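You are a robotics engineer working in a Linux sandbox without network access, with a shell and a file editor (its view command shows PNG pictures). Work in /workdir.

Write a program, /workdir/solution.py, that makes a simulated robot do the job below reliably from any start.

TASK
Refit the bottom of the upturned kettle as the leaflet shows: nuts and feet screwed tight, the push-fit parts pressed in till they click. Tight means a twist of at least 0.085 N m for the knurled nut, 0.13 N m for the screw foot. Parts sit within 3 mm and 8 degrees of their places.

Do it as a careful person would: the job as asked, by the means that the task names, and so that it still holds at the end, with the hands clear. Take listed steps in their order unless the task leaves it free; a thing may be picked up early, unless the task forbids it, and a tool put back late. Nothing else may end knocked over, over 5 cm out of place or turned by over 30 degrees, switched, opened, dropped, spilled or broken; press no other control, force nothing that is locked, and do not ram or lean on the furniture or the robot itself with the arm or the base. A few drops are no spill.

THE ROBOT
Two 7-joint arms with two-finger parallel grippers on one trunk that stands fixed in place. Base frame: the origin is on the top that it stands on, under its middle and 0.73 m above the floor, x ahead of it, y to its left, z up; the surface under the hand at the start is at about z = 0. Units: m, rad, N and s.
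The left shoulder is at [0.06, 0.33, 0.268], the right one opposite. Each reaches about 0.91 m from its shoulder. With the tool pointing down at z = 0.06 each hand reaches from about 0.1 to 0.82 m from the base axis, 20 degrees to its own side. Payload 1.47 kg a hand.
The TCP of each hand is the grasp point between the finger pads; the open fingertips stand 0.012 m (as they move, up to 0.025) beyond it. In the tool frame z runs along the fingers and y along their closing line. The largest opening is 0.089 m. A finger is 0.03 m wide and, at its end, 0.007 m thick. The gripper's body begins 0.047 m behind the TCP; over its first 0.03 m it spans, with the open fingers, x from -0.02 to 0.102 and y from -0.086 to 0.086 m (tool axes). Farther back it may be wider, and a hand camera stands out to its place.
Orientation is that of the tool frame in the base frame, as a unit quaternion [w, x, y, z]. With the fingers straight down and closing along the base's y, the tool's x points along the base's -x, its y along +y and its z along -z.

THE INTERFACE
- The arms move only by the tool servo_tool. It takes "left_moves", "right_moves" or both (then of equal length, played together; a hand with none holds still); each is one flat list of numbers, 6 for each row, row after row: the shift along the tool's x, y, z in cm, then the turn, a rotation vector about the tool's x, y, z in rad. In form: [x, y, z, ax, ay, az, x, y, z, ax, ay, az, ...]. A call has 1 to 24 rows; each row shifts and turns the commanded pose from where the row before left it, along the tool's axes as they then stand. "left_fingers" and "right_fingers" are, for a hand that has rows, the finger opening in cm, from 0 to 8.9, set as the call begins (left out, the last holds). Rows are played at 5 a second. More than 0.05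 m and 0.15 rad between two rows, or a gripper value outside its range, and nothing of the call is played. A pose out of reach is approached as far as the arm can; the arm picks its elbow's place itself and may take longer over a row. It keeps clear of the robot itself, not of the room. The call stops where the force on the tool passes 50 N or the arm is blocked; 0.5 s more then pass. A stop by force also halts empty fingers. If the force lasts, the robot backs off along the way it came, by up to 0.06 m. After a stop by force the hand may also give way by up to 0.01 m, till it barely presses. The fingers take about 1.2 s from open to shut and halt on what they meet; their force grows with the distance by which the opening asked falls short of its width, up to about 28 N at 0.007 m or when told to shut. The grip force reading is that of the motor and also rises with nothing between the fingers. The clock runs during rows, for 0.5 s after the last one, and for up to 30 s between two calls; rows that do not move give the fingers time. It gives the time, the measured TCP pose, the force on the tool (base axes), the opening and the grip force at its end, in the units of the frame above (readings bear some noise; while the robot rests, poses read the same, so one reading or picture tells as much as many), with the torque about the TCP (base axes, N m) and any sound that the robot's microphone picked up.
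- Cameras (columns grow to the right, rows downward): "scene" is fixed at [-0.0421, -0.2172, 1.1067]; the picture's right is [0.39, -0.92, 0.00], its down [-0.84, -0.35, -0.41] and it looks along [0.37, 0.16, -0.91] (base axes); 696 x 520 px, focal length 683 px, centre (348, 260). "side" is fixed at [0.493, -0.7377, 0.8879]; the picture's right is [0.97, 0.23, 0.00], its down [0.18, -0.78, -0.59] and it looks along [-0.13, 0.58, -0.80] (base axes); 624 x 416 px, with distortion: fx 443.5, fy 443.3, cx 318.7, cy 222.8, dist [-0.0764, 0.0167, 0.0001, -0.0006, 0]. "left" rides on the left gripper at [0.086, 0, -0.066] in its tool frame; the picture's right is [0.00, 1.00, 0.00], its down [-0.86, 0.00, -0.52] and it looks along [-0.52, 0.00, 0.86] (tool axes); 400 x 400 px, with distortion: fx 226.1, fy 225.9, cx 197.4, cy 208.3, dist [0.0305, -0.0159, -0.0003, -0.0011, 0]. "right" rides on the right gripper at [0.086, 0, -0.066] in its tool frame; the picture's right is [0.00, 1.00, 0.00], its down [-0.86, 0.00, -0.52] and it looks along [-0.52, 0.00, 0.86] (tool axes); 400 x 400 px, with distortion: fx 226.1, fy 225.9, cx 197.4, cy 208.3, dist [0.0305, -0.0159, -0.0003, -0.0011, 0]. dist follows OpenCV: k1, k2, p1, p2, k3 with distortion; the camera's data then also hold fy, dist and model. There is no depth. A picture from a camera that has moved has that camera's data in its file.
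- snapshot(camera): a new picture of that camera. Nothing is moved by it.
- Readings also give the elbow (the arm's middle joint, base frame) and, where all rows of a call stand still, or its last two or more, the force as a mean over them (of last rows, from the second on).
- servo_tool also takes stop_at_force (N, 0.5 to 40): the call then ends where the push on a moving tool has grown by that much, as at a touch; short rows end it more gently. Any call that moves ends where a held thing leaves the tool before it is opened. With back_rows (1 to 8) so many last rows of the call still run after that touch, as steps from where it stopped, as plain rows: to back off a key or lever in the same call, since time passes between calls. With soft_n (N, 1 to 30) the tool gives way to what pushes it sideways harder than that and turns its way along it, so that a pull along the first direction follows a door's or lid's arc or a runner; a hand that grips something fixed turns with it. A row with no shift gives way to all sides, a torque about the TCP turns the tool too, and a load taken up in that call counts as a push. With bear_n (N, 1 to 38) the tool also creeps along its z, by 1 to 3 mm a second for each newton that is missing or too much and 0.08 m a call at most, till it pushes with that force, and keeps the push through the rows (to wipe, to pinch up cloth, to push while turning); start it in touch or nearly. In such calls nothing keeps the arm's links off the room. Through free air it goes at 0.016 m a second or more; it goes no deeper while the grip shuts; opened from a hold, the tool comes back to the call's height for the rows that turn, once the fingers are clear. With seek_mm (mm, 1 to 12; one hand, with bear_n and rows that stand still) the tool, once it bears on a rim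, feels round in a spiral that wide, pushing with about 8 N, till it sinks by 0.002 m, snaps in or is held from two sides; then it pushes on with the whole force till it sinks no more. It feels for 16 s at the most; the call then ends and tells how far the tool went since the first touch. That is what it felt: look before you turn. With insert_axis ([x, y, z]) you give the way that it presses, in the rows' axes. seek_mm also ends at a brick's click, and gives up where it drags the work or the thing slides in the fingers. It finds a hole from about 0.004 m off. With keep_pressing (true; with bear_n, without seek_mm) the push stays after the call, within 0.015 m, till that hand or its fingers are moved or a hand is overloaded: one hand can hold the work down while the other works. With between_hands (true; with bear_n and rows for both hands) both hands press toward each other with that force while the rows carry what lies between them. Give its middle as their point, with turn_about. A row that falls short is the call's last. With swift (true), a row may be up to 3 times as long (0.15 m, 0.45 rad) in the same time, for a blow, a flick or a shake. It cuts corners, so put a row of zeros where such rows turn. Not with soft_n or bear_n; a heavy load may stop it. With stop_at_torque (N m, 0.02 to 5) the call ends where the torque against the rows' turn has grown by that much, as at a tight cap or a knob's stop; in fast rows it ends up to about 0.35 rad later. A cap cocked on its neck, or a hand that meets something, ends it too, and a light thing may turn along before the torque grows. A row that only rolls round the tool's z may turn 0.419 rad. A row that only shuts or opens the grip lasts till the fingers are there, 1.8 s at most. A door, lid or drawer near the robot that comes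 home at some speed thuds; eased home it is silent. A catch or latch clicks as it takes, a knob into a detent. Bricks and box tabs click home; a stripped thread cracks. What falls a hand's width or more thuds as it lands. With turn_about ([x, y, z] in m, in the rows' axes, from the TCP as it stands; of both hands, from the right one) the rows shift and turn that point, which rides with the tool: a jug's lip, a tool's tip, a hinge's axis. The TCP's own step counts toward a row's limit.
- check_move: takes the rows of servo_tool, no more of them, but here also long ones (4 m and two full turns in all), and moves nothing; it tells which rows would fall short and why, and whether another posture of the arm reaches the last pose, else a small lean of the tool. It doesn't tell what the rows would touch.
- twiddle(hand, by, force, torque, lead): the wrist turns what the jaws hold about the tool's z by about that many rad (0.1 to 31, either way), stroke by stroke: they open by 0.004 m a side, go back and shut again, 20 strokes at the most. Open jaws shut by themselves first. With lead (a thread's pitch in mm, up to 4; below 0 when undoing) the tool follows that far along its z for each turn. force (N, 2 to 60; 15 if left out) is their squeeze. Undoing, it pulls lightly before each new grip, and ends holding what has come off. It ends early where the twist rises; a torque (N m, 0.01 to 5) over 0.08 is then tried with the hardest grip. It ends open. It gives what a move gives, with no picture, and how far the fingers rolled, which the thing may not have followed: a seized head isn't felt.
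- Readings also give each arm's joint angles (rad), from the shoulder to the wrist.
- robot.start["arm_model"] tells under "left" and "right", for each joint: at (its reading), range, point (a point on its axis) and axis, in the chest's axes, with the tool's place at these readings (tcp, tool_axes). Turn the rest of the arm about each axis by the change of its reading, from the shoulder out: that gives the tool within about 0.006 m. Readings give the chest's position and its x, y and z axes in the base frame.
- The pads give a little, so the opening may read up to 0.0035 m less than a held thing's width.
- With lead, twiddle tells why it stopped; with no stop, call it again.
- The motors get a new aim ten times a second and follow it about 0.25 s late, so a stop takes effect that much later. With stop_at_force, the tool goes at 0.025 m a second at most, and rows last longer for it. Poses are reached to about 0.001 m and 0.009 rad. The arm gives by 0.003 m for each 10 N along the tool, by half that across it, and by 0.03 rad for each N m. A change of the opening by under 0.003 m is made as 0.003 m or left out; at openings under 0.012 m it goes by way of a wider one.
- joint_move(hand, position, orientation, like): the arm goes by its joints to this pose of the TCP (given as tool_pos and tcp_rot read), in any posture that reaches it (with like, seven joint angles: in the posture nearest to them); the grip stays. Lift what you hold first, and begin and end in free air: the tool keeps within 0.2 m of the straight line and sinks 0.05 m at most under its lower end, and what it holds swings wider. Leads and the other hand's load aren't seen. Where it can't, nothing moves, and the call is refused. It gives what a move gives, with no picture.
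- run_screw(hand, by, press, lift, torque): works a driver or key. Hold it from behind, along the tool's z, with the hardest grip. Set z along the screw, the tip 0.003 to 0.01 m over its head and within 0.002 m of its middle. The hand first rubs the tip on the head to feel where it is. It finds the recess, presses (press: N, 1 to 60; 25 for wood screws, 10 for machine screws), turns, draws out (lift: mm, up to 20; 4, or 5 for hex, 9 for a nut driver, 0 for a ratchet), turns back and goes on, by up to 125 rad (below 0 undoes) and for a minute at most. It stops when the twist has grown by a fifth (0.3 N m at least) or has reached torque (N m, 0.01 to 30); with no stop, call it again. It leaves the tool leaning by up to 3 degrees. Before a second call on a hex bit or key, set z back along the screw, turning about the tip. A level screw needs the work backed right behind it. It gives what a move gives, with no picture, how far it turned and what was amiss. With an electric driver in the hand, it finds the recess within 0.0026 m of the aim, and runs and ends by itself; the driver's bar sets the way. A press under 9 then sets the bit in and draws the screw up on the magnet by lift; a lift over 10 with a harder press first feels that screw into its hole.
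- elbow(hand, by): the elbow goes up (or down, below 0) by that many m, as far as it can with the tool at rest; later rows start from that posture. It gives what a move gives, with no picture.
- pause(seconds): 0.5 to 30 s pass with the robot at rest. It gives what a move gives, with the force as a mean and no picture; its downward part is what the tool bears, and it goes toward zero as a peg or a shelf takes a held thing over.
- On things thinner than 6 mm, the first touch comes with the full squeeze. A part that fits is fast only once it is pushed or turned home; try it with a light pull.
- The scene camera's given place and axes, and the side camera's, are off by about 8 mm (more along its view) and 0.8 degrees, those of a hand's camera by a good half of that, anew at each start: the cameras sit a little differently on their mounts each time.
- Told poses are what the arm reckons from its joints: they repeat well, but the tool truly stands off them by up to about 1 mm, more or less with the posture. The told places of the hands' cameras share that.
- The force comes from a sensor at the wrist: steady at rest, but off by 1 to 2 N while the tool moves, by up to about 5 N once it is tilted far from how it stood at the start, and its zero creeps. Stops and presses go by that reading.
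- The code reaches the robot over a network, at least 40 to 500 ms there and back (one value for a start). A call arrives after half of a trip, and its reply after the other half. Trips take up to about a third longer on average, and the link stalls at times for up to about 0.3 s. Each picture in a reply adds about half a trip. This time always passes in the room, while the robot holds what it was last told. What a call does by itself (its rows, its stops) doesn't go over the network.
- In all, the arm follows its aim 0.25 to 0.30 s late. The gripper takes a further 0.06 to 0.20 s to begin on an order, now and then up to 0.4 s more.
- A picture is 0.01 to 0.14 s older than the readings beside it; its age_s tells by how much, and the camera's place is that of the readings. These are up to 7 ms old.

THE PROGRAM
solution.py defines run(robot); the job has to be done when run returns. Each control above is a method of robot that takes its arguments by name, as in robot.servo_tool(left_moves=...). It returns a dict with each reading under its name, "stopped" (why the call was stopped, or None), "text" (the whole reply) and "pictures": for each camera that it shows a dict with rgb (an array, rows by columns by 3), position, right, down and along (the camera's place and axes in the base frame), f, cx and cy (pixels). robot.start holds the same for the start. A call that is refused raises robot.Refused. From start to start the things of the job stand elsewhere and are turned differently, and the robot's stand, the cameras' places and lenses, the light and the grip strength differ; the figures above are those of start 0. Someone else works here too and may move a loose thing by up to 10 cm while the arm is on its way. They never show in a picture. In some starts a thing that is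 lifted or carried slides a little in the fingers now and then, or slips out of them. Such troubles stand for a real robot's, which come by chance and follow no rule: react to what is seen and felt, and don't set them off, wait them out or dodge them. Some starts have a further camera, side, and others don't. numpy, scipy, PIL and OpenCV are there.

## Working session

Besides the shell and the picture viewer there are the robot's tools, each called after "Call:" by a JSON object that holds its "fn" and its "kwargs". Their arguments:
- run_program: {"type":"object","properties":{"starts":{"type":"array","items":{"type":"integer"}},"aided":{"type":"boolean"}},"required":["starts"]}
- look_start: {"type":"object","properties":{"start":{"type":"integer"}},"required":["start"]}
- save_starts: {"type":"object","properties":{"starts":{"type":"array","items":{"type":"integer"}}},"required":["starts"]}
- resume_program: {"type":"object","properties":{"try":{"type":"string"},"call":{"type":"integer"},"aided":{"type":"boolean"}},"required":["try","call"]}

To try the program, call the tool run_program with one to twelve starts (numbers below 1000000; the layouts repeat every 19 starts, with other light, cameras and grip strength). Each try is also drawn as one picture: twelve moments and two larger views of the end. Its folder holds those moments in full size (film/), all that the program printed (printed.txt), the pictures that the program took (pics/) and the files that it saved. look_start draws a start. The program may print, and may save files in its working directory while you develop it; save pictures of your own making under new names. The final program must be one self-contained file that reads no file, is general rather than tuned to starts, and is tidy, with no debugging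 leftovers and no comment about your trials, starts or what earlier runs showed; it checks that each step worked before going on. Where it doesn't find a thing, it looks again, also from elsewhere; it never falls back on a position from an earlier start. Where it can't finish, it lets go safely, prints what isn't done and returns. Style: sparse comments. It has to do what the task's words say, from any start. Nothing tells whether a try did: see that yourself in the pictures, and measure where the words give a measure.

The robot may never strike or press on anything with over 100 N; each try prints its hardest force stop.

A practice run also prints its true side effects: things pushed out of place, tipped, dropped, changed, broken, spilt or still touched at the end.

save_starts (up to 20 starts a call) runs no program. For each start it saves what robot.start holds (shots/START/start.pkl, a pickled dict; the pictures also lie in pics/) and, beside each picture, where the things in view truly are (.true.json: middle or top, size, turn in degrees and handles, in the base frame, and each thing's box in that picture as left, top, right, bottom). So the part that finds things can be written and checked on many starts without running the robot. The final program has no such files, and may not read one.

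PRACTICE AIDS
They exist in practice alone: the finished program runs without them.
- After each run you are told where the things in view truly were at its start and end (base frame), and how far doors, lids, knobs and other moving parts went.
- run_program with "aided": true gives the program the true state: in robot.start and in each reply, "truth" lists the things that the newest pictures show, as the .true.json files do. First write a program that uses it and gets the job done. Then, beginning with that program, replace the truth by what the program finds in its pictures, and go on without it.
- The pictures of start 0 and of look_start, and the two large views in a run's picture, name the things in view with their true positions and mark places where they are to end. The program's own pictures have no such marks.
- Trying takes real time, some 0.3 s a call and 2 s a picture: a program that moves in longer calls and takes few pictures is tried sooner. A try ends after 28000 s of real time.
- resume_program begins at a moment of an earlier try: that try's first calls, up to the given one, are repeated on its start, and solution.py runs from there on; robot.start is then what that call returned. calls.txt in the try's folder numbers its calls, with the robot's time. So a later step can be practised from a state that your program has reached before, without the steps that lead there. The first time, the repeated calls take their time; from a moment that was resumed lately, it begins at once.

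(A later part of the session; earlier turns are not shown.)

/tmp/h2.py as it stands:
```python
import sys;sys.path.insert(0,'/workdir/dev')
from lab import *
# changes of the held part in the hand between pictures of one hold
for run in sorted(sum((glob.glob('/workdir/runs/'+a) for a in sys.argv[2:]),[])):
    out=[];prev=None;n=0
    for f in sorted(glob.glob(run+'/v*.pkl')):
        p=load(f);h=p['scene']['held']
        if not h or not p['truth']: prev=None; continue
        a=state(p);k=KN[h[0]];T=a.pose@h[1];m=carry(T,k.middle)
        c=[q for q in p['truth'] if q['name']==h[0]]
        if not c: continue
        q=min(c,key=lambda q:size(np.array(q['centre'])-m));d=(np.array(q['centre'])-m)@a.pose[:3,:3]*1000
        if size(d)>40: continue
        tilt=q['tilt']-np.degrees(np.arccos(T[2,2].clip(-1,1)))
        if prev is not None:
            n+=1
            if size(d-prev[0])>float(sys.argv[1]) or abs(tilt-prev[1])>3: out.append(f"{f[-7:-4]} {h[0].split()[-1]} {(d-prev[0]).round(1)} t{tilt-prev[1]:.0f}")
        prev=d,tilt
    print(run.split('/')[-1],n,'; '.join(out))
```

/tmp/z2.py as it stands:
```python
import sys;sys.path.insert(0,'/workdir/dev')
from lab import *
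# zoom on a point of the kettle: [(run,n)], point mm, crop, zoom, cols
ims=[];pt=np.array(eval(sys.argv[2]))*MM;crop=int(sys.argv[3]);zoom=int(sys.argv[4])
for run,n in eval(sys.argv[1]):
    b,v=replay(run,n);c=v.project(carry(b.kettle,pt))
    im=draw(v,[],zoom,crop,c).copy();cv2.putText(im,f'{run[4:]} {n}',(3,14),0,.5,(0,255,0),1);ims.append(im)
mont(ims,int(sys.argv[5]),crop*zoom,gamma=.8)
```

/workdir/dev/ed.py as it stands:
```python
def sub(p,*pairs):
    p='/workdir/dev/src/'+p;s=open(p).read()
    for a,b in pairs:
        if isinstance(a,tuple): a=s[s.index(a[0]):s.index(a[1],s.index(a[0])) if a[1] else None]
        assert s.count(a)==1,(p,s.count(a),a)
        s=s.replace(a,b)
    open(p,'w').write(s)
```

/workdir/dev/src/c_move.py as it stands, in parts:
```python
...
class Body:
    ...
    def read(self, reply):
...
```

Call:
{"fn": "run_program", "kwargs": {"starts": [2,4,5,7,8,9,10,11,12,13,15,16], "aided": true}}

```text
start 2: the program crashed; ended at 1291 s after 912 calls; force stops 0; side effects: kb lever is still touched; picture: runs/035_start2/film.png
truly, at the start (base frame, m): thermal cut-out middle [0.217, 0.266, 0.007], turned 150.0 degrees; kettle control middle [0.479, 0.293, 0.015], turned 39.0 degrees; ceramic spacer middle [0.405, 0.133, 0.007], turned 15.0 degrees; ceramic spacer middle [0.271, 0.006, 0.007], turned 71.0 degrees; steam pipe middle [0.471, 0.116, 0.013], turned 29.0 degrees; coupler seal middle [0.253, -0.189, 0.006], turned -175.0 degrees; bottom cover middle [0.393, -0.265, 0.022], turned -86.0 degrees; knurled nut middle [0.522, 0.128, 0.006], turned 44.0 degrees; knurled nut middle [0.38, 0.236, 0.006], turned 44.0 degrees; red link middle [0.355, 0.386, 0.006], turned 26.0 degrees; blue link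 middle [0.275, 0.068, 0.006], turned 147.0 degrees; pilot light middle [0.071, 0.033, 0.006], turned 21.0 degrees; switch arm middle [0.243, -0.054, 0.005], turned -145.0 degrees; switch paddle middle [0.175, 0.015, 0.006], turned -14.0 degrees; screw foot middle [0.608, 0.022, 0.007], turned 53.0 degrees; screw foot middle [0.539, -0.046, 0.007], turned -172.0 degrees
truly, at the end (base frame, m): thermal cut-out middle [0.405, -0.019, 0.161], turned 104.0 degrees; kettle control middle [0.406, -0.019, 0.182], turned -91.0 degrees; ceramic spacer middle [0.371, -0.018, 0.161], turned -32.0 degrees; ceramic spacer middle [0.441, -0.019, 0.161], turned 135.0 degrees; steam pipe middle [0.385, -0.049, 0.167], turned 15.0 degrees; coupler seal middle [0.406, -0.02, 0.177], turned -49.0 degrees; bottom cover middle [0.393, -0.265, 0.022], turned -86.0 degrees; knurled nut middle [0.441, -0.019, 0.177], turned 1.0 degrees; knurled nut middle [0.371, -0.018, 0.177], turned 21.0 degrees; red link middle [0.391, 0.011, 0.166], turned 90.0 degrees; blue link middle [0.421, 0.011, 0.166], turned -90.0 degrees; pilot light middle [0.427, -0.05, 0.166], turned -43.0 degrees; switch arm middle [0.4, 0.339, 0.055], turned -149.0 degrees; switch paddle middle [0.175, 0.015, 0.006], turned -14.0 degrees; screw foot middle [0.608, 0.022, 0.007], turned 53.0 degrees; screw foot middle [0.307, -0.153, 0.007], turned -96.0 degrees
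solution.py:1843: RuntimeWarning: invalid value encountered in arccos
  note("put", (placed.middle / MM).round(1), "drop", round((plan.goal @ arm.held.pose - placed.pose)[2, 3] / MM, 1), "lean", round(np.arccos(-plan.goal[2, 2]) / DEG), round(plan.cost, 2))  # DEV
Traceback (most recent call last):
  File "solution.py", line 2136, in run
    fitter.work()
    ~~~~~~~~~~~^^
  File "solution.py", line 2129, in work
    self.fit(step)
    ~~~~~~~~^^^^^^
  File "solution.py", line 2105, in fit
    arm, _ = self.take(step)
             ~~~~~~~~~^^^^^^
  File "solution.py", line 1796, in take
    thing, watcher = self.put(arm, step, grasp.lay), None
                     ~~~~~~~~^^^^^^^^^^^^^^^^^^^^^^
  File "solution.py", line 1843, in put
    note("put", (placed.middle / MM).round(1), "drop", round((plan.goal @ arm.held.pose - placed.pose)[2, 3] / MM, 1), "lean", round(np.arccos(-plan.goal[2, 2]) / DEG), round(plan.cost, 2))  # DEV
                                                                                                                               ~~~~~^^^^^^^^^^^^^^^^^^^^^^^^^^^^^^^^^^^
ValueError: cannot convert float NaN to integer

start 4: the program ran to its end; ended at 1436 s after 1027 calls; force stops 0; side effects: none; picture: runs/035_start4/film.png
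truly, at the start (base frame, m): thermal cut-out middle [0.446, 0.204, 0.007], turned -171.0 degrees; kettle control middle [0.419, 0.126, 0.015], turned -50.0 degrees; ceramic spacer middle [0.524, -0.021, 0.007], turned 177.0 degrees; ceramic spacer middle [0.535, 0.104, 0.007], turned 134.0 degrees; steam pipe middle [0.207, 0.123, 0.013], turned -18.0 degrees; coupler seal middle [0.396, -0.196, 0.006], turned -23.0 degrees; bottom cover middle [0.635, -0.245, 0.022], turned 7.0 degrees; knurled nut middle [0.272, 0.028, 0.006], turned -108.0 degrees; knurled nut middle [0.237, 0.02, 0.006], turned -137.0 degrees; red link middle [0.501, 0.334, 0.006], turned 60.0 degrees; blue link middle [0.253, 0.093, 0.006], turned -121.0 degrees; pilot light middle [0.285, 0.322, 0.006], turned 161.0 degrees; switch arm middle [0.52, -0.209, 0.005], turned 93.0 degrees; switch paddle middle [0.185, 0.009, 0.006], turned -2.0 degrees; screw foot middle [0.29, -0.184, 0.007], turned 2.0 degrees; screw foot middle [0.244, -0.092, 0.007], turned -69.0 degrees
truly, at the end (base frame, m): thermal cut-out middle [0.406, -0.019, 0.161], turned 160.0 degrees; kettle control middle [0.406, -0.018, 0.182], turned -91.0 degrees; ceramic spacer middle [0.371, -0.018, 0.161], turned 103.0 degrees; ceramic spacer middle [0.441, -0.018, 0.161], turned 129.0 degrees; steam pipe middle [0.384, -0.049, 0.167], turned -5.0 degrees; coupler seal middle [0.407, -0.016, 0.195], turned -54.0 degrees; bottom cover middle [0.635, -0.245, 0.022], turned 7.0 degrees; knurled nut middle [0.44, -0.019, 0.177], turned -153.0 degrees; knurled nut middle [0.37, -0.018, 0.177], turned -150.0 degrees; red link middle [0.391, 0.012, 0.166], turned 91.0 degrees; blue link middle [0.421, 0.012, 0.166], turned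 -90.0 degrees; pilot light middle [0.426, -0.049, 0.166], turned -48.0 degrees; switch arm middle [0.52, -0.209, 0.005], turned 93.0 degrees; switch paddle middle [0.185, 0.009, 0.006], turned -2.0 degrees; screw foot middle [0.29, -0.184, 0.007], turned 2.0 degrees; screw foot middle [0.244, -0.092, 0.007], turned -69.0 degrees
Stopped: the seal does not go down
Not done: coupler seal, switch arm, bottom cover, screw foot, screw foot, screw foot, switch paddle, vent cap
sim 1436 real 2006 cpu 111 seeks 2
  172.6   85 TROUBLE the fingers did not close on the ceramic spacer
  634.3  441 HEARD thud
  634.3  441 TROUBLE stopped (right hand): the held thing left the tool; the commanded pos
  634.3  441 TROUBLE the pilot light slipped out

start 5: the program ran to its end; ended at 1864 s after 1330 calls; force stops 0; side effects: none; picture: runs/035_start5/film.png
truly, at the start (base frame, m): thermal cut-out middle [0.459, 0.178, 0.007], turned -116.0 degrees; kettle control middle [0.368, 0.099, 0.015], turned -90.0 degrees; ceramic spacer middle [0.307, 0.039, 0.007], turned 91.0 degrees; ceramic spacer middle [0.459, 0.248, 0.007], turned 99.0 degrees; steam pipe middle [0.512, 0.105, 0.013], turned 66.0 degrees; coupler seal middle [0.296, -0.028, 0.006], turned 176.0 degrees; bottom cover middle [0.573, -0.351, 0.022], turned 151.0 degrees; knurled nut middle [0.573, 0.042, 0.006], turned -142.0 degrees; knurled nut middle [0.557, 0.229, 0.006], turned -116.0 degrees; red link middle [0.542, 0.153, 0.006], turned 151.0 degrees; blue link middle [0.273, 0.268, 0.006], turned -29.0 degrees; pilot light middle [0.392, 0.212, 0.006], turned 40.0 degrees; switch arm middle [0.394, 0.342, 0.005], turned -14.0 degrees; switch paddle middle [0.263, -0.112,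 0.006], turned 126.0 degrees; screw foot middle [0.261, 0.077, 0.007], turned 70.0 degrees; screw foot middle [0.409, -0.233, 0.007], turned 2.0 degrees
truly, at the end (base frame, m): kettle control middle [0.454, -0.019, 0.182], turned -90.0 degrees; ceramic spacer middle [0.419, -0.019, 0.161], turned 32.0 degrees; coupler seal middle [0.455, -0.019, 0.177], turned 135.0 degrees; bottom cover middle [0.454, -0.019, 0.177], turned -89.0 degrees; knurled nut middle [0.419, -0.019, 0.177], turned 161.0 degrees; red link middle [0.439, 0.011, 0.166], turned 91.0 degrees; blue link middle [0.469, 0.012, 0.166], turned -89.0 degrees; switch arm middle [0.455, -0.083, 0.167], turned -89.0 degrees; switch paddle middle [0.455, -0.109, 0.179], turned 91.0 degrees; screw foot middle [0.507, -0.049, 0.197], turned 79.0 degrees; screw foot middle [0.402, -0.05, 0.197], turned -2.0 degrees; screw foot middle [0.453, 0.042, 0.197], turned 25.0 degrees; vent cap middle [0.427, -0.052, 0.193], turned 119.0 degrees
All parts are fitted.
sim 1864 real 2924 cpu 138 seeks 3
  237.3  143 TROUBLE the fingers did not close on the thermal cut-out

start 7: the program ran to its end; ended at 2840 s after 1935 calls; force stops 0; side effects: none; picture: runs/035_start7/film.png
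truly, at the start (base frame, m): thermal cut-out middle [0.218, -0.105, 0.007], turned -83.0 degrees; kettle control middle [0.442, 0.149, 0.015], turned -2.0 degrees; ceramic spacer middle [0.264, -0.045, 0.007], turned -54.0 degrees; ceramic spacer middle [0.528, -0.053, 0.007], turned 164.0 degrees; steam pipe middle [0.446, 0.005, 0.013], turned -120.0 degrees; coupler seal middle [0.551, -0.232, 0.006], turned -76.0 degrees; bottom cover middle [0.473, -0.342, 0.022], turned 91.0 degrees; knurled nut middle [0.195, 0.218, 0.006], turned 67.0 degrees; knurled nut middle [0.096, -0.033, 0.006], turned 19.0 degrees; red link middle [0.368, -0.002, 0.006], turned 165.0 degrees; blue link middle [0.285, -0.274, 0.006], turned -175.0 degrees; pilot light middle [0.328, 0.155, 0.01], turned 17.0 degrees; switch arm middle [0.145, -0.187, 0.005], turned 100.0 degrees; switch paddle middle [0.541, -0.001, 0.006], turned 107.0 degrees; screw foot middle [0.232, -0.295, 0.007], turned -68.0 degrees; screw foot middle [0.226, -0.002, 0.007], turned 40.0 degrees
truly, at the end (base frame, m): thermal cut-out middle [0.406, -0.121, 0.161], turned -23.0 degrees; kettle control middle [0.407, -0.12, 0.182], turned -91.0 degrees; steam pipe middle [0.384, -0.151, 0.167], turned -138.0 degrees; coupler seal middle [0.407, -0.12, 0.178], turned -136.0 degrees; bottom cover middle [0.407, -0.12, 0.177], turned -91.0 degrees; knurled nut middle [0.441, -0.121, 0.177], turned 42.0 degrees; knurled nut middle [0.371, -0.12, 0.177], turned 69.0 degrees; red link middle [0.392, -0.09, 0.166], turned -91.0 degrees; blue link middle [0.422, -0.09, 0.166], turned 90.0 degrees; pilot light middle [0.427, -0.151, 0.166], turned 19.0 degrees; switch arm middle [0.406, -0.184, 0.167], turned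 -90.0 degrees; switch paddle middle [0.405, -0.21, 0.179], turned 89.0 degrees; screw foot middle [0.459, -0.152, 0.197], turned -43.0 degrees; screw foot middle [0.407, -0.059, 0.197], turned 18.0 degrees; screw foot middle [0.353, -0.15, 0.197], turned -178.0 degrees; vent cap middle [0.378, -0.153, 0.193], turned 3.0 degrees
All parts are fitted.
sim 2840 real 3926 cpu 317 seeks 2
 1486.1 1042 TROUBLE the switch arm does not come right
 1642.3 1155 TROUBLE the switch arm does not come right
 1801.9 1264 TROUBLE the switch arm does not come right
 1956.7 1371 TROUBLE the switch arm does not come right

start 8: the program crashed; ended at 606 s after 415 calls; force stops 0; side effects: kb neon is still touched; picture: runs/035_start8/film.png
truly, at the start (base frame, m): thermal cut-out middle [0.518, -0.183, 0.007], turned 144.0 degrees; kettle control middle [0.319, 0.27, 0.015], turned 55.0 degrees; ceramic spacer middle [0.373, -0.191, 0.007], turned 94.0 degrees; ceramic spacer middle [0.444, 0.04, 0.007], turned 47.0 degrees; steam pipe middle [0.407, 0.391, 0.013], turned -137.0 degrees; coupler seal middle [0.056, 0.06, 0.006], turned 138.0 degrees; bottom cover middle [0.293, -0.339, 0.022], turned -34.0 degrees; knurled nut middle [0.46, -0.07, 0.006], turned -93.0 degrees; knurled nut middle [0.506, 0.038, 0.006], turned -86.0 degrees; red link middle [0.496, -0.123, 0.006], turned 31.0 degrees; blue link middle [0.147, -0.046, 0.006], turned -71.0 degrees; pilot light middle [0.618, 0.126, 0.006], turned -45.0 degrees; switch arm middle [0.296, 0.167, 0.005], turned 81.0 degrees; switch paddle middle [0.505, 0.228, 0.006], turned 117.0 degrees; screw foot middle [0.17, -0.081, 0.007], turned -163.0 degrees; screw foot middle [0.047, -0.146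, 0.007], turned -54.0 degrees
truly, at the end (base frame, m): thermal cut-out middle [0.343, -0.017, 0.161], turned 174.0 degrees; kettle control middle [0.319, 0.27, 0.015], turned 55.0 degrees; ceramic spacer middle [0.318, 0.007, 0.161], turned 126.0 degrees; ceramic spacer middle [0.367, -0.043, 0.161], turned 74.0 degrees; steam pipe middle [0.306, -0.024, 0.167], turned 99.0 degrees; coupler seal middle [0.056, 0.06, 0.006], turned 138.0 degrees; bottom cover middle [0.293, -0.339, 0.022], turned -34.0 degrees; knurled nut middle [0.46, -0.07, 0.006], turned -93.0 degrees; red link middle [0.354, 0.014, 0.166], turned 46.0 degrees; blue link middle [0.375, -0.007, 0.166], turned -134.0 degrees; pilot light middle [0.521, 0.36, 0.056], turned -78.0 degrees; switch arm middle [0.296, 0.167, 0.005], turned 81.0 degrees; switch paddle middle [0.505, 0.228, 0.006], turned 117.0 degrees; screw foot middle [0.17, -0.081, 0.007], turned -163.0 degrees; screw foot middle [0.047, -0.146, 0.007], turned -54.0 degrees; screw foot middle [0.163, -0.212, 0.007], turned -83.0 degrees
solution.py:1843: RuntimeWarning: invalid value encountered in arccos
  note("put", (placed.middle / MM).round(1), "drop", round((plan.goal @ arm.held.pose - placed.pose)[2, 3] / MM, 1), "lean", round(np.arccos(-plan.goal[2, 2]) / DEG), round(plan.cost, 2))  # DEV
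Traceback (most recent call last):
  File "solution.py", line 2136, in run
    fitter.work()
    ~~~~~~~~~~~^^
  File "solution.py", line 2129, in work
    self.fit(step)
    ~~~~~~~~^^^^^^
  File "solution.py", line 2105, in fit
    arm, _ = self.take(step)
             ~~~~~~~~~^^^^^^
  File "solution.py", line 1796, in take
    thing, watcher = self.put(arm, step, grasp.lay), None
                     ~~~~~~~~^^^^^^^^^^^^^^^^^^^^^^
  File "solution.py", line 1843, in put
    note("put", (placed.middle / MM).round(1), "drop", round((plan.goal @ arm.held.pose - placed.pose)[2, 3] / MM, 1), "lean", round(np.arccos(-plan.goal[2, 2]) / DEG), round(plan.cost, 2))  # DEV
                                                                                                                               ~~~~~^^^^^^^^^^^^^^^^^^^^^^^^^^^^^^^^^^^
ValueError: cannot convert float NaN to integer

start 9: the program ran to its end; ended at 1994 s after 1302 calls; force stops 0; side effects: none; picture: runs/035_start9/film.png
truly, at the start (base frame, m): thermal cut-out middle [0.424, 0.182, 0.007], turned -10.0 degrees; kettle control middle [0.595, 0.004, 0.015], turned -96.0 degrees; ceramic spacer middle [0.47, 0.37, 0.007], turned 179.0 degrees; ceramic spacer middle [0.231, -0.066, 0.007], turned -81.0 degrees; steam pipe middle [0.281, 0.018, 0.013], turned 121.0 degrees; coupler seal middle [0.366, -0.195, 0.006], turned 9.0 degrees; bottom cover middle [0.491, -0.341, 0.022], turned 77.0 degrees; knurled nut middle [0.351, 0.38, 0.006], turned -56.0 degrees; knurled nut middle [0.494, 0.294, 0.006], turned -111.0 degrees; red link middle [0.423, 0.319, 0.006], turned 124.0 degrees; blue link middle [0.302, 0.344, 0.006], turned -34.0 degrees; pilot light middle [0.108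, 0.2, 0.006], turned -90.0 degrees; switch arm middle [0.234, 0.125, 0.005], turned -87.0 degrees; switch paddle middle [0.172, -0.103, 0.006], turned -52.0 degrees; screw foot middle [0.551, -0.072, 0.007], turned 65.0 degrees; screw foot middle [0.151, -0.235, 0.007], turned 26.0 degrees
truly, at the end (base frame, m): thermal cut-out middle [0.406, -0.019, 0.161], turned -54.0 degrees; kettle control middle [0.405, -0.018, 0.182], turned -91.0 degrees; ceramic spacer middle [0.371, -0.018, 0.161], turned 127.0 degrees; ceramic spacer middle [0.44, -0.019, 0.161], turned -110.0 degrees; steam pipe middle [0.384, -0.049, 0.167], turned -149.0 degrees; coupler seal middle [0.406, -0.018, 0.177], turned -17.0 degrees; bottom cover middle [0.406, -0.018, 0.177], turned -91.0 degrees; knurled nut middle [0.44, -0.019, 0.177], turned -122.0 degrees; red link middle [0.391, 0.012, 0.166], turned 91.0 degrees; blue link middle [0.421, 0.011, 0.166], turned -91.0 degrees; pilot light middle [0.426, -0.05, 0.166], turned -87.0 degrees; switch arm middle [0.405, -0.082, 0.167], turned -91.0 degrees; switch paddle middle [0.404, -0.108, 0.179], turned 0.0 degrees; screw foot middle [0.406, 0.043, 0.197], turned 75.0 degrees; screw foot middle [0.352, -0.048, 0.197], turned 43.0 degrees; screw foot middle [0.458, -0.049, 0.197], turned -14.0 degrees
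All parts are fitted.
sim 1994 real 3000 cpu 151 seeks 2
 1372.8  948 HEARD thud
 1372.8  948 TROUBLE stopped (right hand): the held thing left the tool; the commanded pos
 1372.8  948 TROUBLE the bottom cover slipped out

start 10: the program ran to its end; ended at 1838 s after 1259 calls; force stops 0; side effects: none; picture: runs/035_start10/film.png
truly, at the start (base frame, m): thermal cut-out middle [0.407, 0.191, 0.007], turned 53.0 degrees; kettle control middle [0.458, 0.259, 0.015], turned 9.0 degrees; ceramic spacer middle [0.435, 0.353, 0.007], turned -60.0 degrees; ceramic spacer middle [0.383, 0.296, 0.007], turned 120.0 degrees; steam pipe middle [0.27, 0.197, 0.013], turned -86.0 degrees; coupler seal middle [0.612, -0.025, 0.006], turned -147.0 degrees; bottom cover middle [0.413, -0.368, 0.022], turned -109.0 degrees; knurled nut middle [0.545, 0.319, 0.006], turned 152.0 degrees; knurled nut middle [0.517, 0.257, 0.006], turned 81.0 degrees; red link middle [0.502, 0.152, 0.006], turned 67.0 degrees; blue link middle [0.4, 0.401, 0.006], turned 2.0 degrees; pilot light middle [0.451, 0.141, 0.006], turned 140.0 degrees; switch arm middle [0.216, -0.027, 0.005], turned -12.0 degrees; switch paddle middle [0.171, 0.085, 0.006], turned 45.0 degrees; screw foot middle [0.415, -0.183, 0.007], turned 147.0 degrees; screw foot middle [0.64, 0.027, 0.007], turned -134.0 degrees
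truly, at the end (base frame, m): thermal cut-out middle [0.455, 0.031, 0.161], turned 38.0 degrees; kettle control middle [0.455, 0.032, 0.182], turned -91.0 degrees; steam pipe middle [0.434, 0.001, 0.167], turned -100.0 degrees; bottom cover middle [0.456, 0.032, 0.177], turned -91.0 degrees; red link middle [0.441, 0.062, 0.166], turned -92.0 degrees; blue link middle [0.471, 0.061, 0.166], turned 89.0 degrees; pilot light middle [0.476, 0.0, 0.166], turned -6.0 degrees; switch arm middle [0.455, -0.033, 0.167], turned -91.0 degrees; switch paddle middle [0.454, -0.059, 0.179], turned -2.0 degrees; screw foot middle [0.508, 0.0, 0.197], turned 174.0 degrees; screw foot middle [0.456, 0.092, 0.197], turned -117.0 degrees; screw foot middle [0.402, 0.002, 0.197], turned 174.0 degrees; vent cap middle [0.428, -0.001, 0.193], turned 70.0 degrees
All parts are fitted.
sim 1838 real 2893 cpu 122 seeks 2
  642.0  465 TROUBLE the fingers did not close on the knurled nut

start 11: the program ran to its end; ended at 1836 s after 1334 calls; force stops 0; side effects: none; picture: runs/035_start11/film.png
truly, at the start (base frame, m): thermal cut-out middle [0.492, 0.116, 0.007], turned -2.0 degrees; kettle control middle [0.539, 0.137, 0.015], turned -179.0 degrees; ceramic spacer middle [0.483, 0.315, 0.007], turned -151.0 degrees; ceramic spacer middle [0.27, -0.055, 0.007], turned 13.0 degrees; steam pipe middle [0.498, 0.055, 0.013], turned 0.0 degrees; coupler seal middle [0.304, -0.19, 0.006], turned 63.0 degrees; bottom cover middle [0.629, -0.313, 0.022], turned -117.0 degrees; knurled nut middle [0.326, 0.155, 0.006], turned 31.0 degrees; knurled nut middle [0.503, 0.257, 0.006], turned -43.0 degrees; red link middle [0.597, -0.049, 0.006], turned -156.0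 degrees; blue link middle [0.312, 0.031, 0.006], turned -128.0 degrees; pilot light middle [0.393, 0.378, 0.006], turned 129.0 degrees; switch arm middle [0.415, -0.242, 0.005], turned 15.0 degrees; switch paddle middle [0.237, 0.029, 0.006], turned 86.0 degrees; screw foot middle [0.26, -0.101, 0.007], turned 85.0 degrees; screw foot middle [0.329, -0.367, 0.007], turned 62.0 degrees
truly, at the end (base frame, m): thermal cut-out middle [0.455, -0.072, 0.161], turned -17.0 degrees; kettle control middle [0.454, -0.073, 0.182], turned 90.0 degrees; steam pipe middle [0.434, -0.103, 0.167], turned 3.0 degrees; coupler seal middle [0.455, -0.073, 0.177], turned 6.0 degrees; bottom cover middle [0.455, -0.072, 0.177], turned -90.0 degrees; knurled nut middle [0.42, -0.072, 0.177], turned 82.0 degrees; red link middle [0.44, -0.042, 0.166], turned -90.0 degrees; blue link middle [0.47, -0.042, 0.166], turned -90.0 degrees; pilot light middle [0.476, -0.103, 0.167], turned -88.0 degrees; switch arm middle [0.455, -0.136, 0.167], turned -90.0 degrees; switch paddle middle [0.455, -0.162, 0.179], turned -1.0 degrees; screw foot middle [0.455, -0.011, 0.197], turned 63.0 degrees; screw foot middle [0.402, -0.102, 0.197], turned 73.0 degrees; screw foot middle [0.508, -0.103, 0.197], turned 4.0 degrees; vent cap middle [0.427, -0.106, 0.193], turned 95.0 degrees
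All parts are fitted.
sim 1836 real 2808 cpu 140 seeks 0
 1148.2  841 TROUBLE the fingers did not close on the coupler seal

start 12: the program ran to its end; ended at 1929 s after 1328 calls; force stops 0; side effects: none; picture: runs/035_start12/film.png
truly, at the start (base frame, m): thermal cut-out middle [0.315, -0.139, 0.007], turned -117.0 degrees; kettle control middle [0.508, 0.16, 0.015], turned 108.0 degrees; ceramic spacer middle [0.334, -0.197, 0.007], turned -112.0 degrees; ceramic spacer middle [0.655, -0.045, 0.007], turned -161.0 degrees; steam pipe middle [0.527, 0.226, 0.013], turned 148.0 degrees; coupler seal middle [0.506, -0.307, 0.006], turned -95.0 degrees; bottom cover middle [0.631, -0.155, 0.022], turned -92.0 degrees; knurled nut middle [0.474, 0.041, 0.006], turned -73.0 degrees; knurled nut middle [0.211, -0.055, 0.006], turned -60.0 degrees; red link middle [0.172, -0.184, 0.006], turned -133.0 degrees; blue link middle [0.273, 0.054, 0.006], turned -58.0 degrees; pilot light middle [0.384, 0.053, 0.006], turned -69.0 degrees; switch arm middle [0.435, 0.275, 0.005], turned -57.0 degrees; switch paddle middle [0.296, -0.233, 0.006], turned 171.0 degrees; screw foot middle [0.252, -0.316, 0.007], turned 10.0 degrees; screw foot middle [0.285, -0.03, 0.007], turned -112.0 degrees
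truly, at the end (base frame, m): thermal cut-out middle [0.457, -0.069, 0.161], turned -136.0 degrees; kettle control middle [0.456, -0.07, 0.182], turned 89.0 degrees; ceramic spacer middle [0.492, -0.069, 0.161], turned -133.0 degrees; ceramic spacer middle [0.421, -0.069, 0.161], turned -98.0 degrees; steam pipe middle [0.437, -0.099, 0.172], turned 95.0 degrees; bottom cover middle [0.456, -0.07, 0.177], turned -91.0 degrees; knurled nut middle [0.421, -0.069, 0.177], turned 180.0 degrees; knurled nut middle [0.491, -0.07, 0.177], turned -93.0 degrees; red link middle [0.442, -0.039, 0.166], turned -90.0 degrees; blue link middle [0.472, -0.04, 0.166], turned -90.0 degrees; pilot light middle [0.476, -0.101, 0.166], turned 11.0 degrees; switch arm middle [0.456, -0.133, 0.167], turned -90.0 degrees; switch paddle middle [0.456, -0.159, 0.179], turned 0.0 degrees; screw foot middle [0.509, -0.1, 0.197], turned 7.0 degrees; screw foot middle [0.403, -0.099, 0.197], turned -103.0 degrees; screw foot middle [0.457, -0.008, 0.197], turned 167.0 degrees
All parts are fitted.
sim 1929 real 3057 cpu 111 seeks 4

start 13: the program ran to its end; ended at 2218 s after 1355 calls; force stops 0; side effects: none; picture: runs/035_start13/film.png
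truly, at the start (base frame, m): thermal cut-out middle [0.43, 0.288, 0.007], turned -137.0 degrees; kettle control middle [0.533, 0.172, 0.015], turned 103.0 degrees; ceramic spacer middle [0.671, -0.12, 0.007], turned -24.0 degrees; ceramic spacer middle [0.167, 0.035, 0.007], turned -172.0 degrees; steam pipe middle [0.16, 0.094, 0.013], turned -103.0 degrees; coupler seal middle [0.307, -0.163, 0.006], turned 180.0 degrees; bottom cover middle [0.539, -0.401, 0.022], turned 53.0 degrees; knurled nut middle [0.547, 0.038, 0.006], turned 89.0 degrees; knurled nut middle [0.493, 0.098, 0.006], turned 47.0 degrees; red link middle [0.442, 0.173, 0.006], turned -68.0 degrees; blue link middle [0.253, 0.221, 0.006], turned 128.0 degrees; pilot light middle [0.646, -0.057, 0.006], turned 71.0 degrees; switch arm middle [0.359, -0.233, 0.005], turned -24.0 degrees; switch paddle middle [0.462, 0.051, 0.006], turned 1.0 degrees; screw foot middle [0.125, -0.174, 0.007], turned 177.0 degrees; screw foot middle [0.185, -0.294, 0.007], turned 85.0 degrees
truly, at the end (base frame, m): thermal cut-out middle [0.456, -0.069, 0.161], turned 173.0 degrees; kettle control middle [0.457, -0.069, 0.182], turned 89.0 degrees; ceramic spacer middle [0.421, -0.069, 0.161], turned -37.0 degrees; steam pipe middle [0.435, -0.099, 0.167], turned -103.0 degrees; coupler seal middle [0.457, -0.07, 0.178], turned 105.0 degrees; bottom cover middle [0.456, -0.07, 0.177], turned -91.0 degrees; pilot light middle [0.476, -0.101, 0.166], turned -66.0 degrees; switch arm middle [0.455, -0.133, 0.167], turned -90.0 degrees; switch paddle middle [0.455, -0.159, 0.179], turned -1.0 degrees; screw foot middle [0.403, -0.099, 0.197], turned -118.0 degrees; screw foot middle [0.457, -0.008, 0.197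], turned 51.0 degrees; screw foot middle [0.508, -0.101, 0.197], turned 44.0 degrees; vent cap middle [0.428, -0.102, 0.193], turned -23.0 degrees
All parts are fitted.
sim 2218 real 3257 cpu 169 seeks 3
  297.1  179 TROUBLE the fingers did not close on the blue link

start 15: the program ran to its end; ended at 1870 s after 1310 calls; force stops 0; side effects: none; picture: runs/035_start15/film.png
truly, at the start (base frame, m): thermal cut-out middle [0.542, 0.269, 0.007], turned 100.0 degrees; kettle control middle [0.489, 0.092, 0.015], turned 110.0 degrees; ceramic spacer middle [0.354, 0.355, 0.007], turned -163.0 degrees; ceramic spacer middle [0.589, -0.178, 0.007], turned -105.0 degrees; steam pipe middle [0.386, 0.386, 0.013], turned -156.0 degrees; coupler seal middle [0.203, -0.276, 0.006], turned -75.0 degrees; bottom cover middle [0.477, -0.369, 0.022], turned 62.0 degrees; knurled nut middle [0.573, -0.097, 0.006], turned -89.0 degrees; knurled nut middle [0.304, 0.253, 0.006], turned 142.0 degrees; red link middle [0.227, 0.019, 0.006], turned 4.0 degrees; blue link middle [0.556, 0.159, 0.006], turned 111.0 degrees; pilot light middle [0.311, -0.1, 0.006], turned -20.0 degrees; switch arm middle [0.152, 0.075, 0.005], turned -148.0 degrees; switch paddle middle [0.566, 0.064, 0.006], turned -126.0 degrees; screw foot middle [0.259, -0.278, 0.007], turned -152.0 degrees; screw foot middle [0.633, -0.198, 0.007], turned -107.0 degrees
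truly, at the end (base frame, m): thermal cut-out middle [0.454, -0.069, 0.161], turned 55.0 degrees; kettle control middle [0.455, -0.07, 0.182], turned 90.0 degrees; steam pipe middle [0.433, -0.1, 0.167], turned 128.0 degrees; coupler seal middle [0.455, -0.07, 0.177], turned -59.0 degrees; bottom cover middle [0.455, -0.069, 0.177], turned -90.0 degrees; red link middle [0.44, -0.039, 0.166], turned -90.0 degrees; blue link middle [0.47, -0.039, 0.166], turned 90.0 degrees; pilot light middle [0.476, -0.1, 0.166], turned 22.0 degrees; switch arm middle [0.454, -0.133, 0.167], turned -90.0 degrees; switch paddle middle [0.454, -0.159, 0.179], turned 179.0 degrees; screw foot middle [0.507, -0.1, 0.197], turned -126.0 degrees; screw foot middle [0.455, -0.008, 0.197], turned -85.0 degrees; screw foot middle [0.402, -0.099, 0.197], turned -115.0 degrees; vent cap middle [0.427, -0.102, 0.193], turned -47.0 degrees
All parts are fitted.
sim 1870 real 2933 cpu 123 seeks 2

start 16: the program ran to its end; ended at 1894 s after 1251 calls; force stops 0; side effects: none; picture: runs/035_start16/film.png
truly, at the start (base frame, m): thermal cut-out middle [0.633, -0.035, 0.007], turned -3.0 degrees; kettle control middle [0.51, 0.182, 0.015], turned 2.0 degrees; ceramic spacer middle [0.601, -0.204, 0.007], turned 136.0 degrees; ceramic spacer middle [0.337, 0.384, 0.007], turned 79.0 degrees; steam pipe middle [0.241, 0.124, 0.013], turned -115.0 degrees; coupler seal middle [0.204, -0.326, 0.006], turned -67.0 degrees; bottom cover middle [0.5, -0.36, 0.022], turned 19.0 degrees; knurled nut middle [0.586, 0.009, 0.006], turned 171.0 degrees; knurled nut middle [0.442, 0.187, 0.006], turned -133.0 degrees; red link middle [0.316, -0.137, 0.006], turned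 -67.0 degrees; blue link middle [0.177, 0.035, 0.006], turned 32.0 degrees; pilot light middle [0.215, -0.072, 0.006], turned 96.0 degrees; switch arm middle [0.524, 0.079, 0.005], turned 49.0 degrees; switch paddle middle [0.294, -0.079, 0.006], turned -143.0 degrees; screw foot middle [0.319, 0.036, 0.007], turned -34.0 degrees; screw foot middle [0.291, -0.039, 0.007], turned 7.0 degrees
truly, at the end (base frame, m): thermal cut-out middle [0.455, -0.069, 0.161], turned -36.0 degrees; kettle control middle [0.455, -0.07, 0.182], turned -90.0 degrees; coupler seal middle [0.455, -0.069, 0.177], turned -104.0 degrees; bottom cover middle [0.455, -0.069, 0.177], turned -90.0 degrees; knurled nut middle [0.49, -0.069, 0.177], turned 161.0 degrees; red link middle [0.44, -0.039, 0.166], turned 91.0 degrees; blue link middle [0.47, -0.039, 0.166], turned -90.0 degrees; pilot light middle [0.476, -0.1, 0.166], turned 45.0 degrees; switch arm middle [0.455, -0.133, 0.167], turned -90.0 degrees; switch paddle middle [0.455, -0.159, 0.179], turned 179.0 degrees; screw foot middle [0.507, -0.1, 0.197], turned -54.0 degrees; screw foot middle [0.402, -0.1, 0.197], turned -15.0 degrees; screw foot middle [0.455, -0.008, 0.197], turned -130.0 degrees; vent cap middle [0.427, -0.102, 0.193], turned -78.0 degrees
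All parts are fitted.
sim 1894 real 2755 cpu 107 seeks 0
  188.5  116 TROUBLE the fingers did not close on the thermal cut-out
```

```bash
cd /workdir; python - <<'E'
import re
for f in 'j_job.py',:
    p='/workdir/dev/src/'+f;s=open(p).read();s=s.replace("np.arccos(-plan.goal[2, 2])","np.arccos(min(1, -plan.goal[2, 2]))");open(p,'w').write(s)
E
awk '/STEP steam/{f=1} /STEP pilot/{f=0} f' runs/035_start12/log.txt | grep -v "scan\|decide" | sed 's/\[v\([0-9]*\) \(.\).*/v\1\2/; s/  */ /g' | cut -c1-110; python /tmp/h2.py 1.9 '035_*'
```

```text
 383.9 268 STEP steam pipe
 383.9 268 plan steam pipe left cost 1.2 0.58 lean 0 final [523.7 227. 13. ] [0. 0. 1.]
 390.5 272 v045l
 390.5 272 plan steam pipe left cost 0.98 0.58 lean 0 final [527.4 226.3 13. ] [0. 0. 1.]
 396.6 276 pick width 11.5 of 12.0 off [ 0.17 -0.06 -0.32]
 397.7 278 v046l
 403.6 283 v047l
 403.6 283 kettle [455.91 -68.95] -89.97 0.57
 406.1 286 v048l
 406.1 286 kettle [455.5 -68.66] -90.09 0.56
 411.7 291 over [ 0.23 0.14 17.2 ]
 413.7 292 down [-0.57 0.04 3.9 ] limit 10.7
 415.4 294 work 6 [-0.57 0.04 3.9 ] [-1.4 1.6 4.5]
 417.5 296 work 9 [-0.37 -0.36 4.5 ] [-0.7 2.2 8.1]
 419.6 298 work 12 [-0.07 -0.26 4.8 ] [-1.2 1.7 10.9]
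 422.6 301 work 15 [0.03 0.04 4.9 ] [-2.3 2.4 14.5]
 424.7 303 work 18 [0.23 0.04 4.7 ] [-1.7 2.5 17.3]
 427.6 306 work 22 [ 0.43 -0.06 4.2 ] [-1.2 2.5 20.8]
 430.6 309 work 26 [1.43 1.04 3. ] [-1. 4. 24.3]
 434.5 313 work 30 [1.03 0.64 2.5 ] [-0.1 2.7 28.4]
 436.6 315 work 30 [1.33 1.14 1.6 ] [-1. 1.6 29.7]
 437.8 316 laid [1.53 1.14 1. ] 0
 445.0 324 v049l
 445.0 324 kettle [453.33 -69.52] -88.61 0.56
035_start10 38 
035_start11 41 062 light [-2.2  0.3  0.1] t0; 083 nut [-1.9  0.9  0.3] t-0
035_start12 38 058 light [-1.1  1.6  0.5] t-0; 081 seal [1.7 1.1 0.5] t-0
035_start13 40 018 spacer [-0.9  0.2 -1.8] t-0; 047 link [-0.9  0.7  3.3] t-0; 066 light [-0.1 -2.1 -0.6] t-0
035_start15 43 036 link [-1.4 -1.7  0.6] t1; 039 link [-1.9  1.6  0.5] t-0; 045 link [ 1.7  0.3 -1.1] t1; 060 light [-2.3 -2.4  0.6] t-0; 103 arm [ 0.9 -2.   0.9] t-0; 109 cover [ 2.  -0.9 -0.3] t-0
035_start16 41 
035_start2 28 
035_start4 29 079 light [0.7 2.  0.4] t-0; 106 seal [ 0.1 -0.6  4.4] t-0
035_start5 43 
035_start7 40 
035_start8 18 044 link [-0.3 -0.5  1.8] t-0; 062 pipe [-0.3 -0.7 -1.8] t-1
035_start9 41 104 arm [-0.5  0.8  2.7] t2
```

```bash
cd /workdir; for r in $(ls runs | grep '^03[345]'); do echo -n "$r: "; awk '/STEP steam/{f=1} /STEP pilot/{f=0} f' runs/$r/log.txt | grep ' down\| work\| laid\|SEEK' | sed 's/\[ */[/; s/ *\]/]/' | awk '{k=$3; for(i=4;i<=NF;i++) if($i ~ /\]$/){z=$i; break}; sub(/\]/,"",z); printf "%s%s:%s ", substr(k,1,1), (k=="work"?$4:""), z}'; echo; done; python /tmp/z2.py "[('035_start12',47),('035_start12',48),('035_start12',49),('035_start12',60),('035_start11',54)]" "(31,-21,12)" 75 4 5
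```

```text
033_start0: d:12.2 S:2.3 l:0.2 
033_start1: d:4.4 l:-0.6 
033_start6: d:5.8 l:5.5 d:5. l:5. d:5.9 l:-0.1 
034_start14: d:-0.8 w6:-0.8 l:-1. 
034_start17: d:9.4 w6:4.9 w9:-0.8 l:-1. 
034_start18: 
034_start3: d:4.5 w6:4.5 w9:-0.3 l:-0.5 
034_start7: d:-0.7 w6:-0.7 l:-0.8 
034_start8: d:3.3 w6:2.8 w9:-0.8 l:-1. 
035_start10: d:2.7 w6:-0.5 l:-0.9 
035_start11: d:4.4 w6:3.9 l:-1.2 
035_start12: d:3.9 w6:3.9 w9:4.5 w12:4.8 w15:4.9 w18:4.7 w22:4.2 w26:3. w30:2.5 w30:1.6 l:1. 
035_start13: d:5.4 w6:4.8 w9:-0.7 l:-0.8 
035_start15: d:4.3 w6:-1. l:-1.2 
035_start16: d:8.6 w6:-0.5 l:-0.7 
035_start2: d:1.9 w6:-1.1 l:-1.2 
035_start4: d:9.5 w6:9.5 w9:-0.7 l:-1. 
035_start5: d:9.5 w6:0.5 l:-1. 
035_start7: d:-0.5 l:-0.6 
035_start8: d:2.6 w6:-2.8 l:-2.9 
035_start9: d:-0.9 l:-1. 
```

View /tmp/a.png

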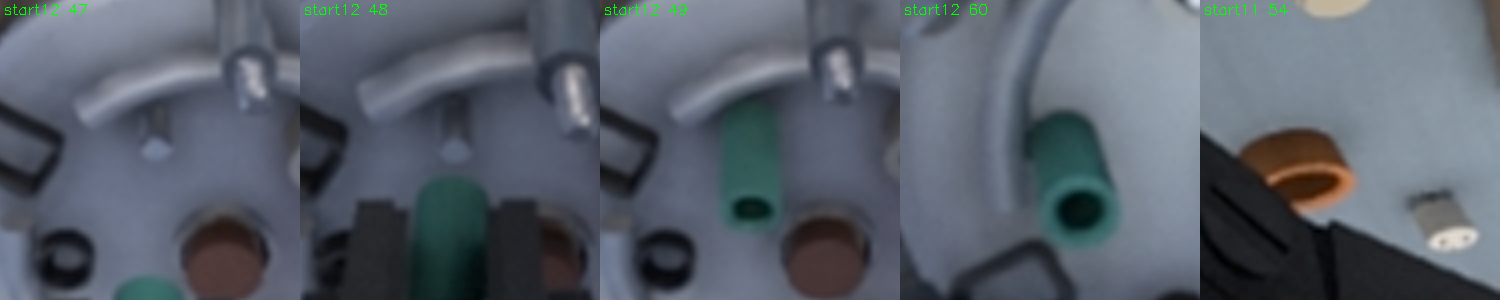

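```bash
cd /workdir; cat > /tmp/ins.sh <<'E'
#!/bin/bash
# ins.sh runprefix "STEP a" "STEP b"
cd /workdir; for r in $(ls runs | grep "^$1"); do echo -n "$r: "; awk "/STEP $2/{f=1} /STEP $3/{f=0} f" runs/$r/log.txt | grep ' down \[\| work\| laid\|SEEK\|clicked\| top ' | sed 's/\[ */[/; s/ *\]/]/' | awk '{k=$3; z=$5; for(i=4;i<=NF;i++) if($i ~ /\]$/ && $4!="pressed"){z=$i; break}; sub(/\]/,"",z); printf "%s%s:%s ", substr(k,1,1), (k=="work"||k=="clicked"?$4:($4=="pressed"?"p":"")), z}'; echo; done
E
chmod +x /tmp/ins.sh; /tmp/ins.sh 035 pilot "kettle control"; /tmp/ins.sh 035 coupler "switch arm"; /tmp/ins.sh 035 "bottom cover" "screw foot";  /tmp/ins.sh 035 "vent" "xx" | tr '\n' ' '
```

```text
035_start10: d:5. w7:5.2 w10:4.8 c1:-1.1 
035_start11: d:5.2 w7:5. w10:4.4 c1:-4.3 
035_start12: d:5.8 w7:5.4 w10:4.7 S:3.5 c1:-0.6 
035_start13: d:5.1 w7:5.1 w10:4.6 c1:-0.5 
035_start15: d:5.6 w7:5.6 w10:5.1 S:4.6 w7:4.6 w10:4.6 w13:4.3 w16:3.6 c0:-2.6 t:5.08 tp:1.98 
035_start16: d:5.2 w7:4.9 w10:4.4 c1:-1. 
035_start2: d:4.9 w7:4.9 w10:4.4 c1:-0.8 
035_start4: d:4.6 w7:4.5 c1:-0.7 
035_start5: d:6. w7:5.7 w10:5.1 S:5.1 w7:5.1 w10:4.7 w13:4.6 w16:4.3 c0:-4.4 t:5.58 tp:0.08 
035_start7: d:5.6 w7:5.5 w10:4.8 S:4.8 w7:5.1 w10:5. w13:4.8 w16:4. c0:-3.4 t:3.18 tp:1.08 
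035_start8: 
035_start9: d:4.5 w7:4.3 w10:3.7 c1:-1.1 
035_start10: d:24.6 t:22.14 tp:-0.66 
035_start11: d:2.43e+01 t:2.424e+01 tp:14.24 t:14.59 tp:-0.41 
035_start12: d:24.7 t:24.54 tp:0.64 t:1.19 tp:1.19 
035_start13: d:24.4 t:22.94 tp:-0.16 
035_start15: d:24.5 t:20.44 tp:-0.16 
035_start16: d:24.3 t:23.74 tp:-0.66 
035_start2: d:24.5 t:22.54 tp:16.54 t:16.59 tp:-0.51 
035_start4: d:28.3 t:19.74 tp:12.84 t:15.69 tp:12.79 t:17.84 tp:13.04 t:16.03 tp:12.93 t:16.77 tp:12.77 
035_start5: d:24.4 t:22.64 tp:-0.56 
035_start7: d:24.4 t:24.34 tp:-0.46 
035_start8: 
035_start9: d:24.2 t:21.64 tp:-0.06 
035_start10: d:0.4 l:0.4 
035_start11: d:-0.1 l:-0.1 
035_start12: d:0.3 l:0.2 
035_start13: d:0.41 l:0.31 
035_start15: d:0.4 l:0.4 
035_start16: d:0.51 l:0.41 
035_start2: 
035_start4: 
035_start5: d:0.1 l:0.1 
035_start7: d:0.31 l:0.31 
035_start8: 
035_start9: d:-0. l:-0. 
035_start10: d:1.4 c1:0.  035_start11: d:1.4 c1:-0.3  035_start12: d:1.3 c1:0.4  035_start13: d:1.4 c1:0.  035_start15: d:1.5 c1:0.5  035_start16: d:1.3 c1:-0.4  035_start2:  035_start4:  035_start5: d:1.3 c1:0.2  035_start7: d:1.3 c1:0.1  035_start8:  035_start9: d:1.4 c1:-0.1  
```

```bash
cd /workdir; awk '/STEP coupler/{f=1} f' runs/035_start4/log.txt | grep -v "scan\|decide" | sed 's/\[v\([0-9]*\) \(.\).*/v\1\2/; s/  */ /g' | cut -c1-100 | head -24;  python /tmp/z2.py "[('035_start4',n) for n in (104,105,106,107,108,109,110,111)]" "(0,0,40)" 110 3 4
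```

```text
 1287.5 891 STEP coupler seal
 1287.5 891 plan coupler seal right cost 3.46 1.71 lean 0 final [ 395.4 -195.3 5.3] [0. 0. 1.]
 1296.6 897 v104r
 1296.6 897 plan coupler seal right cost 3.2 1.71 lean 0 final [ 396. -196.8 5.3] [0. 0. 1.]
 1302.9 901 pick width 22.0 of 31.0 off [-0.33 0.14 -0.23]
 1304.0 903 v105r
 1311.1 909 v106r
 1311.1 909 kettle [406.42 -19.24] -91.19 0.69
 1313.6 912 v107r
 1313.6 912 kettle [406.52 -19.65] -91.11 0.67
 1319.4 917 over [-0.09 0.57 29.8 ]
 1320.6 918 down [ 0.11 0.57 28.3 ] limit 25.3
 1330.0 927 v108r
 1330.0 927 kettle [406.37 -19.41] -91.14 0.63
 1335.7 931 top [ 0.83 0.31 19.74]
 1343.4 939 top pressed 12.84 [-3.8 -3.2 25.4]
 1352.4 948 v109r
 1352.4 948 kettle [406.59 -19.32] -91.01 0.68
 1357.2 951 top [ 0.61 0.42 15.69]
 1364.3 959 top pressed 12.79 [-1.3 0.2 24.8]
 1373.7 969 v110r
 1373.7 969 kettle [406.54 -19.56] -90.77 0.61
 1381.6 975 top [ 0.06 -0.54 17.84]
 1389.4 984 top pressed 13.04 [ 2.2 0.5 25.3]
```

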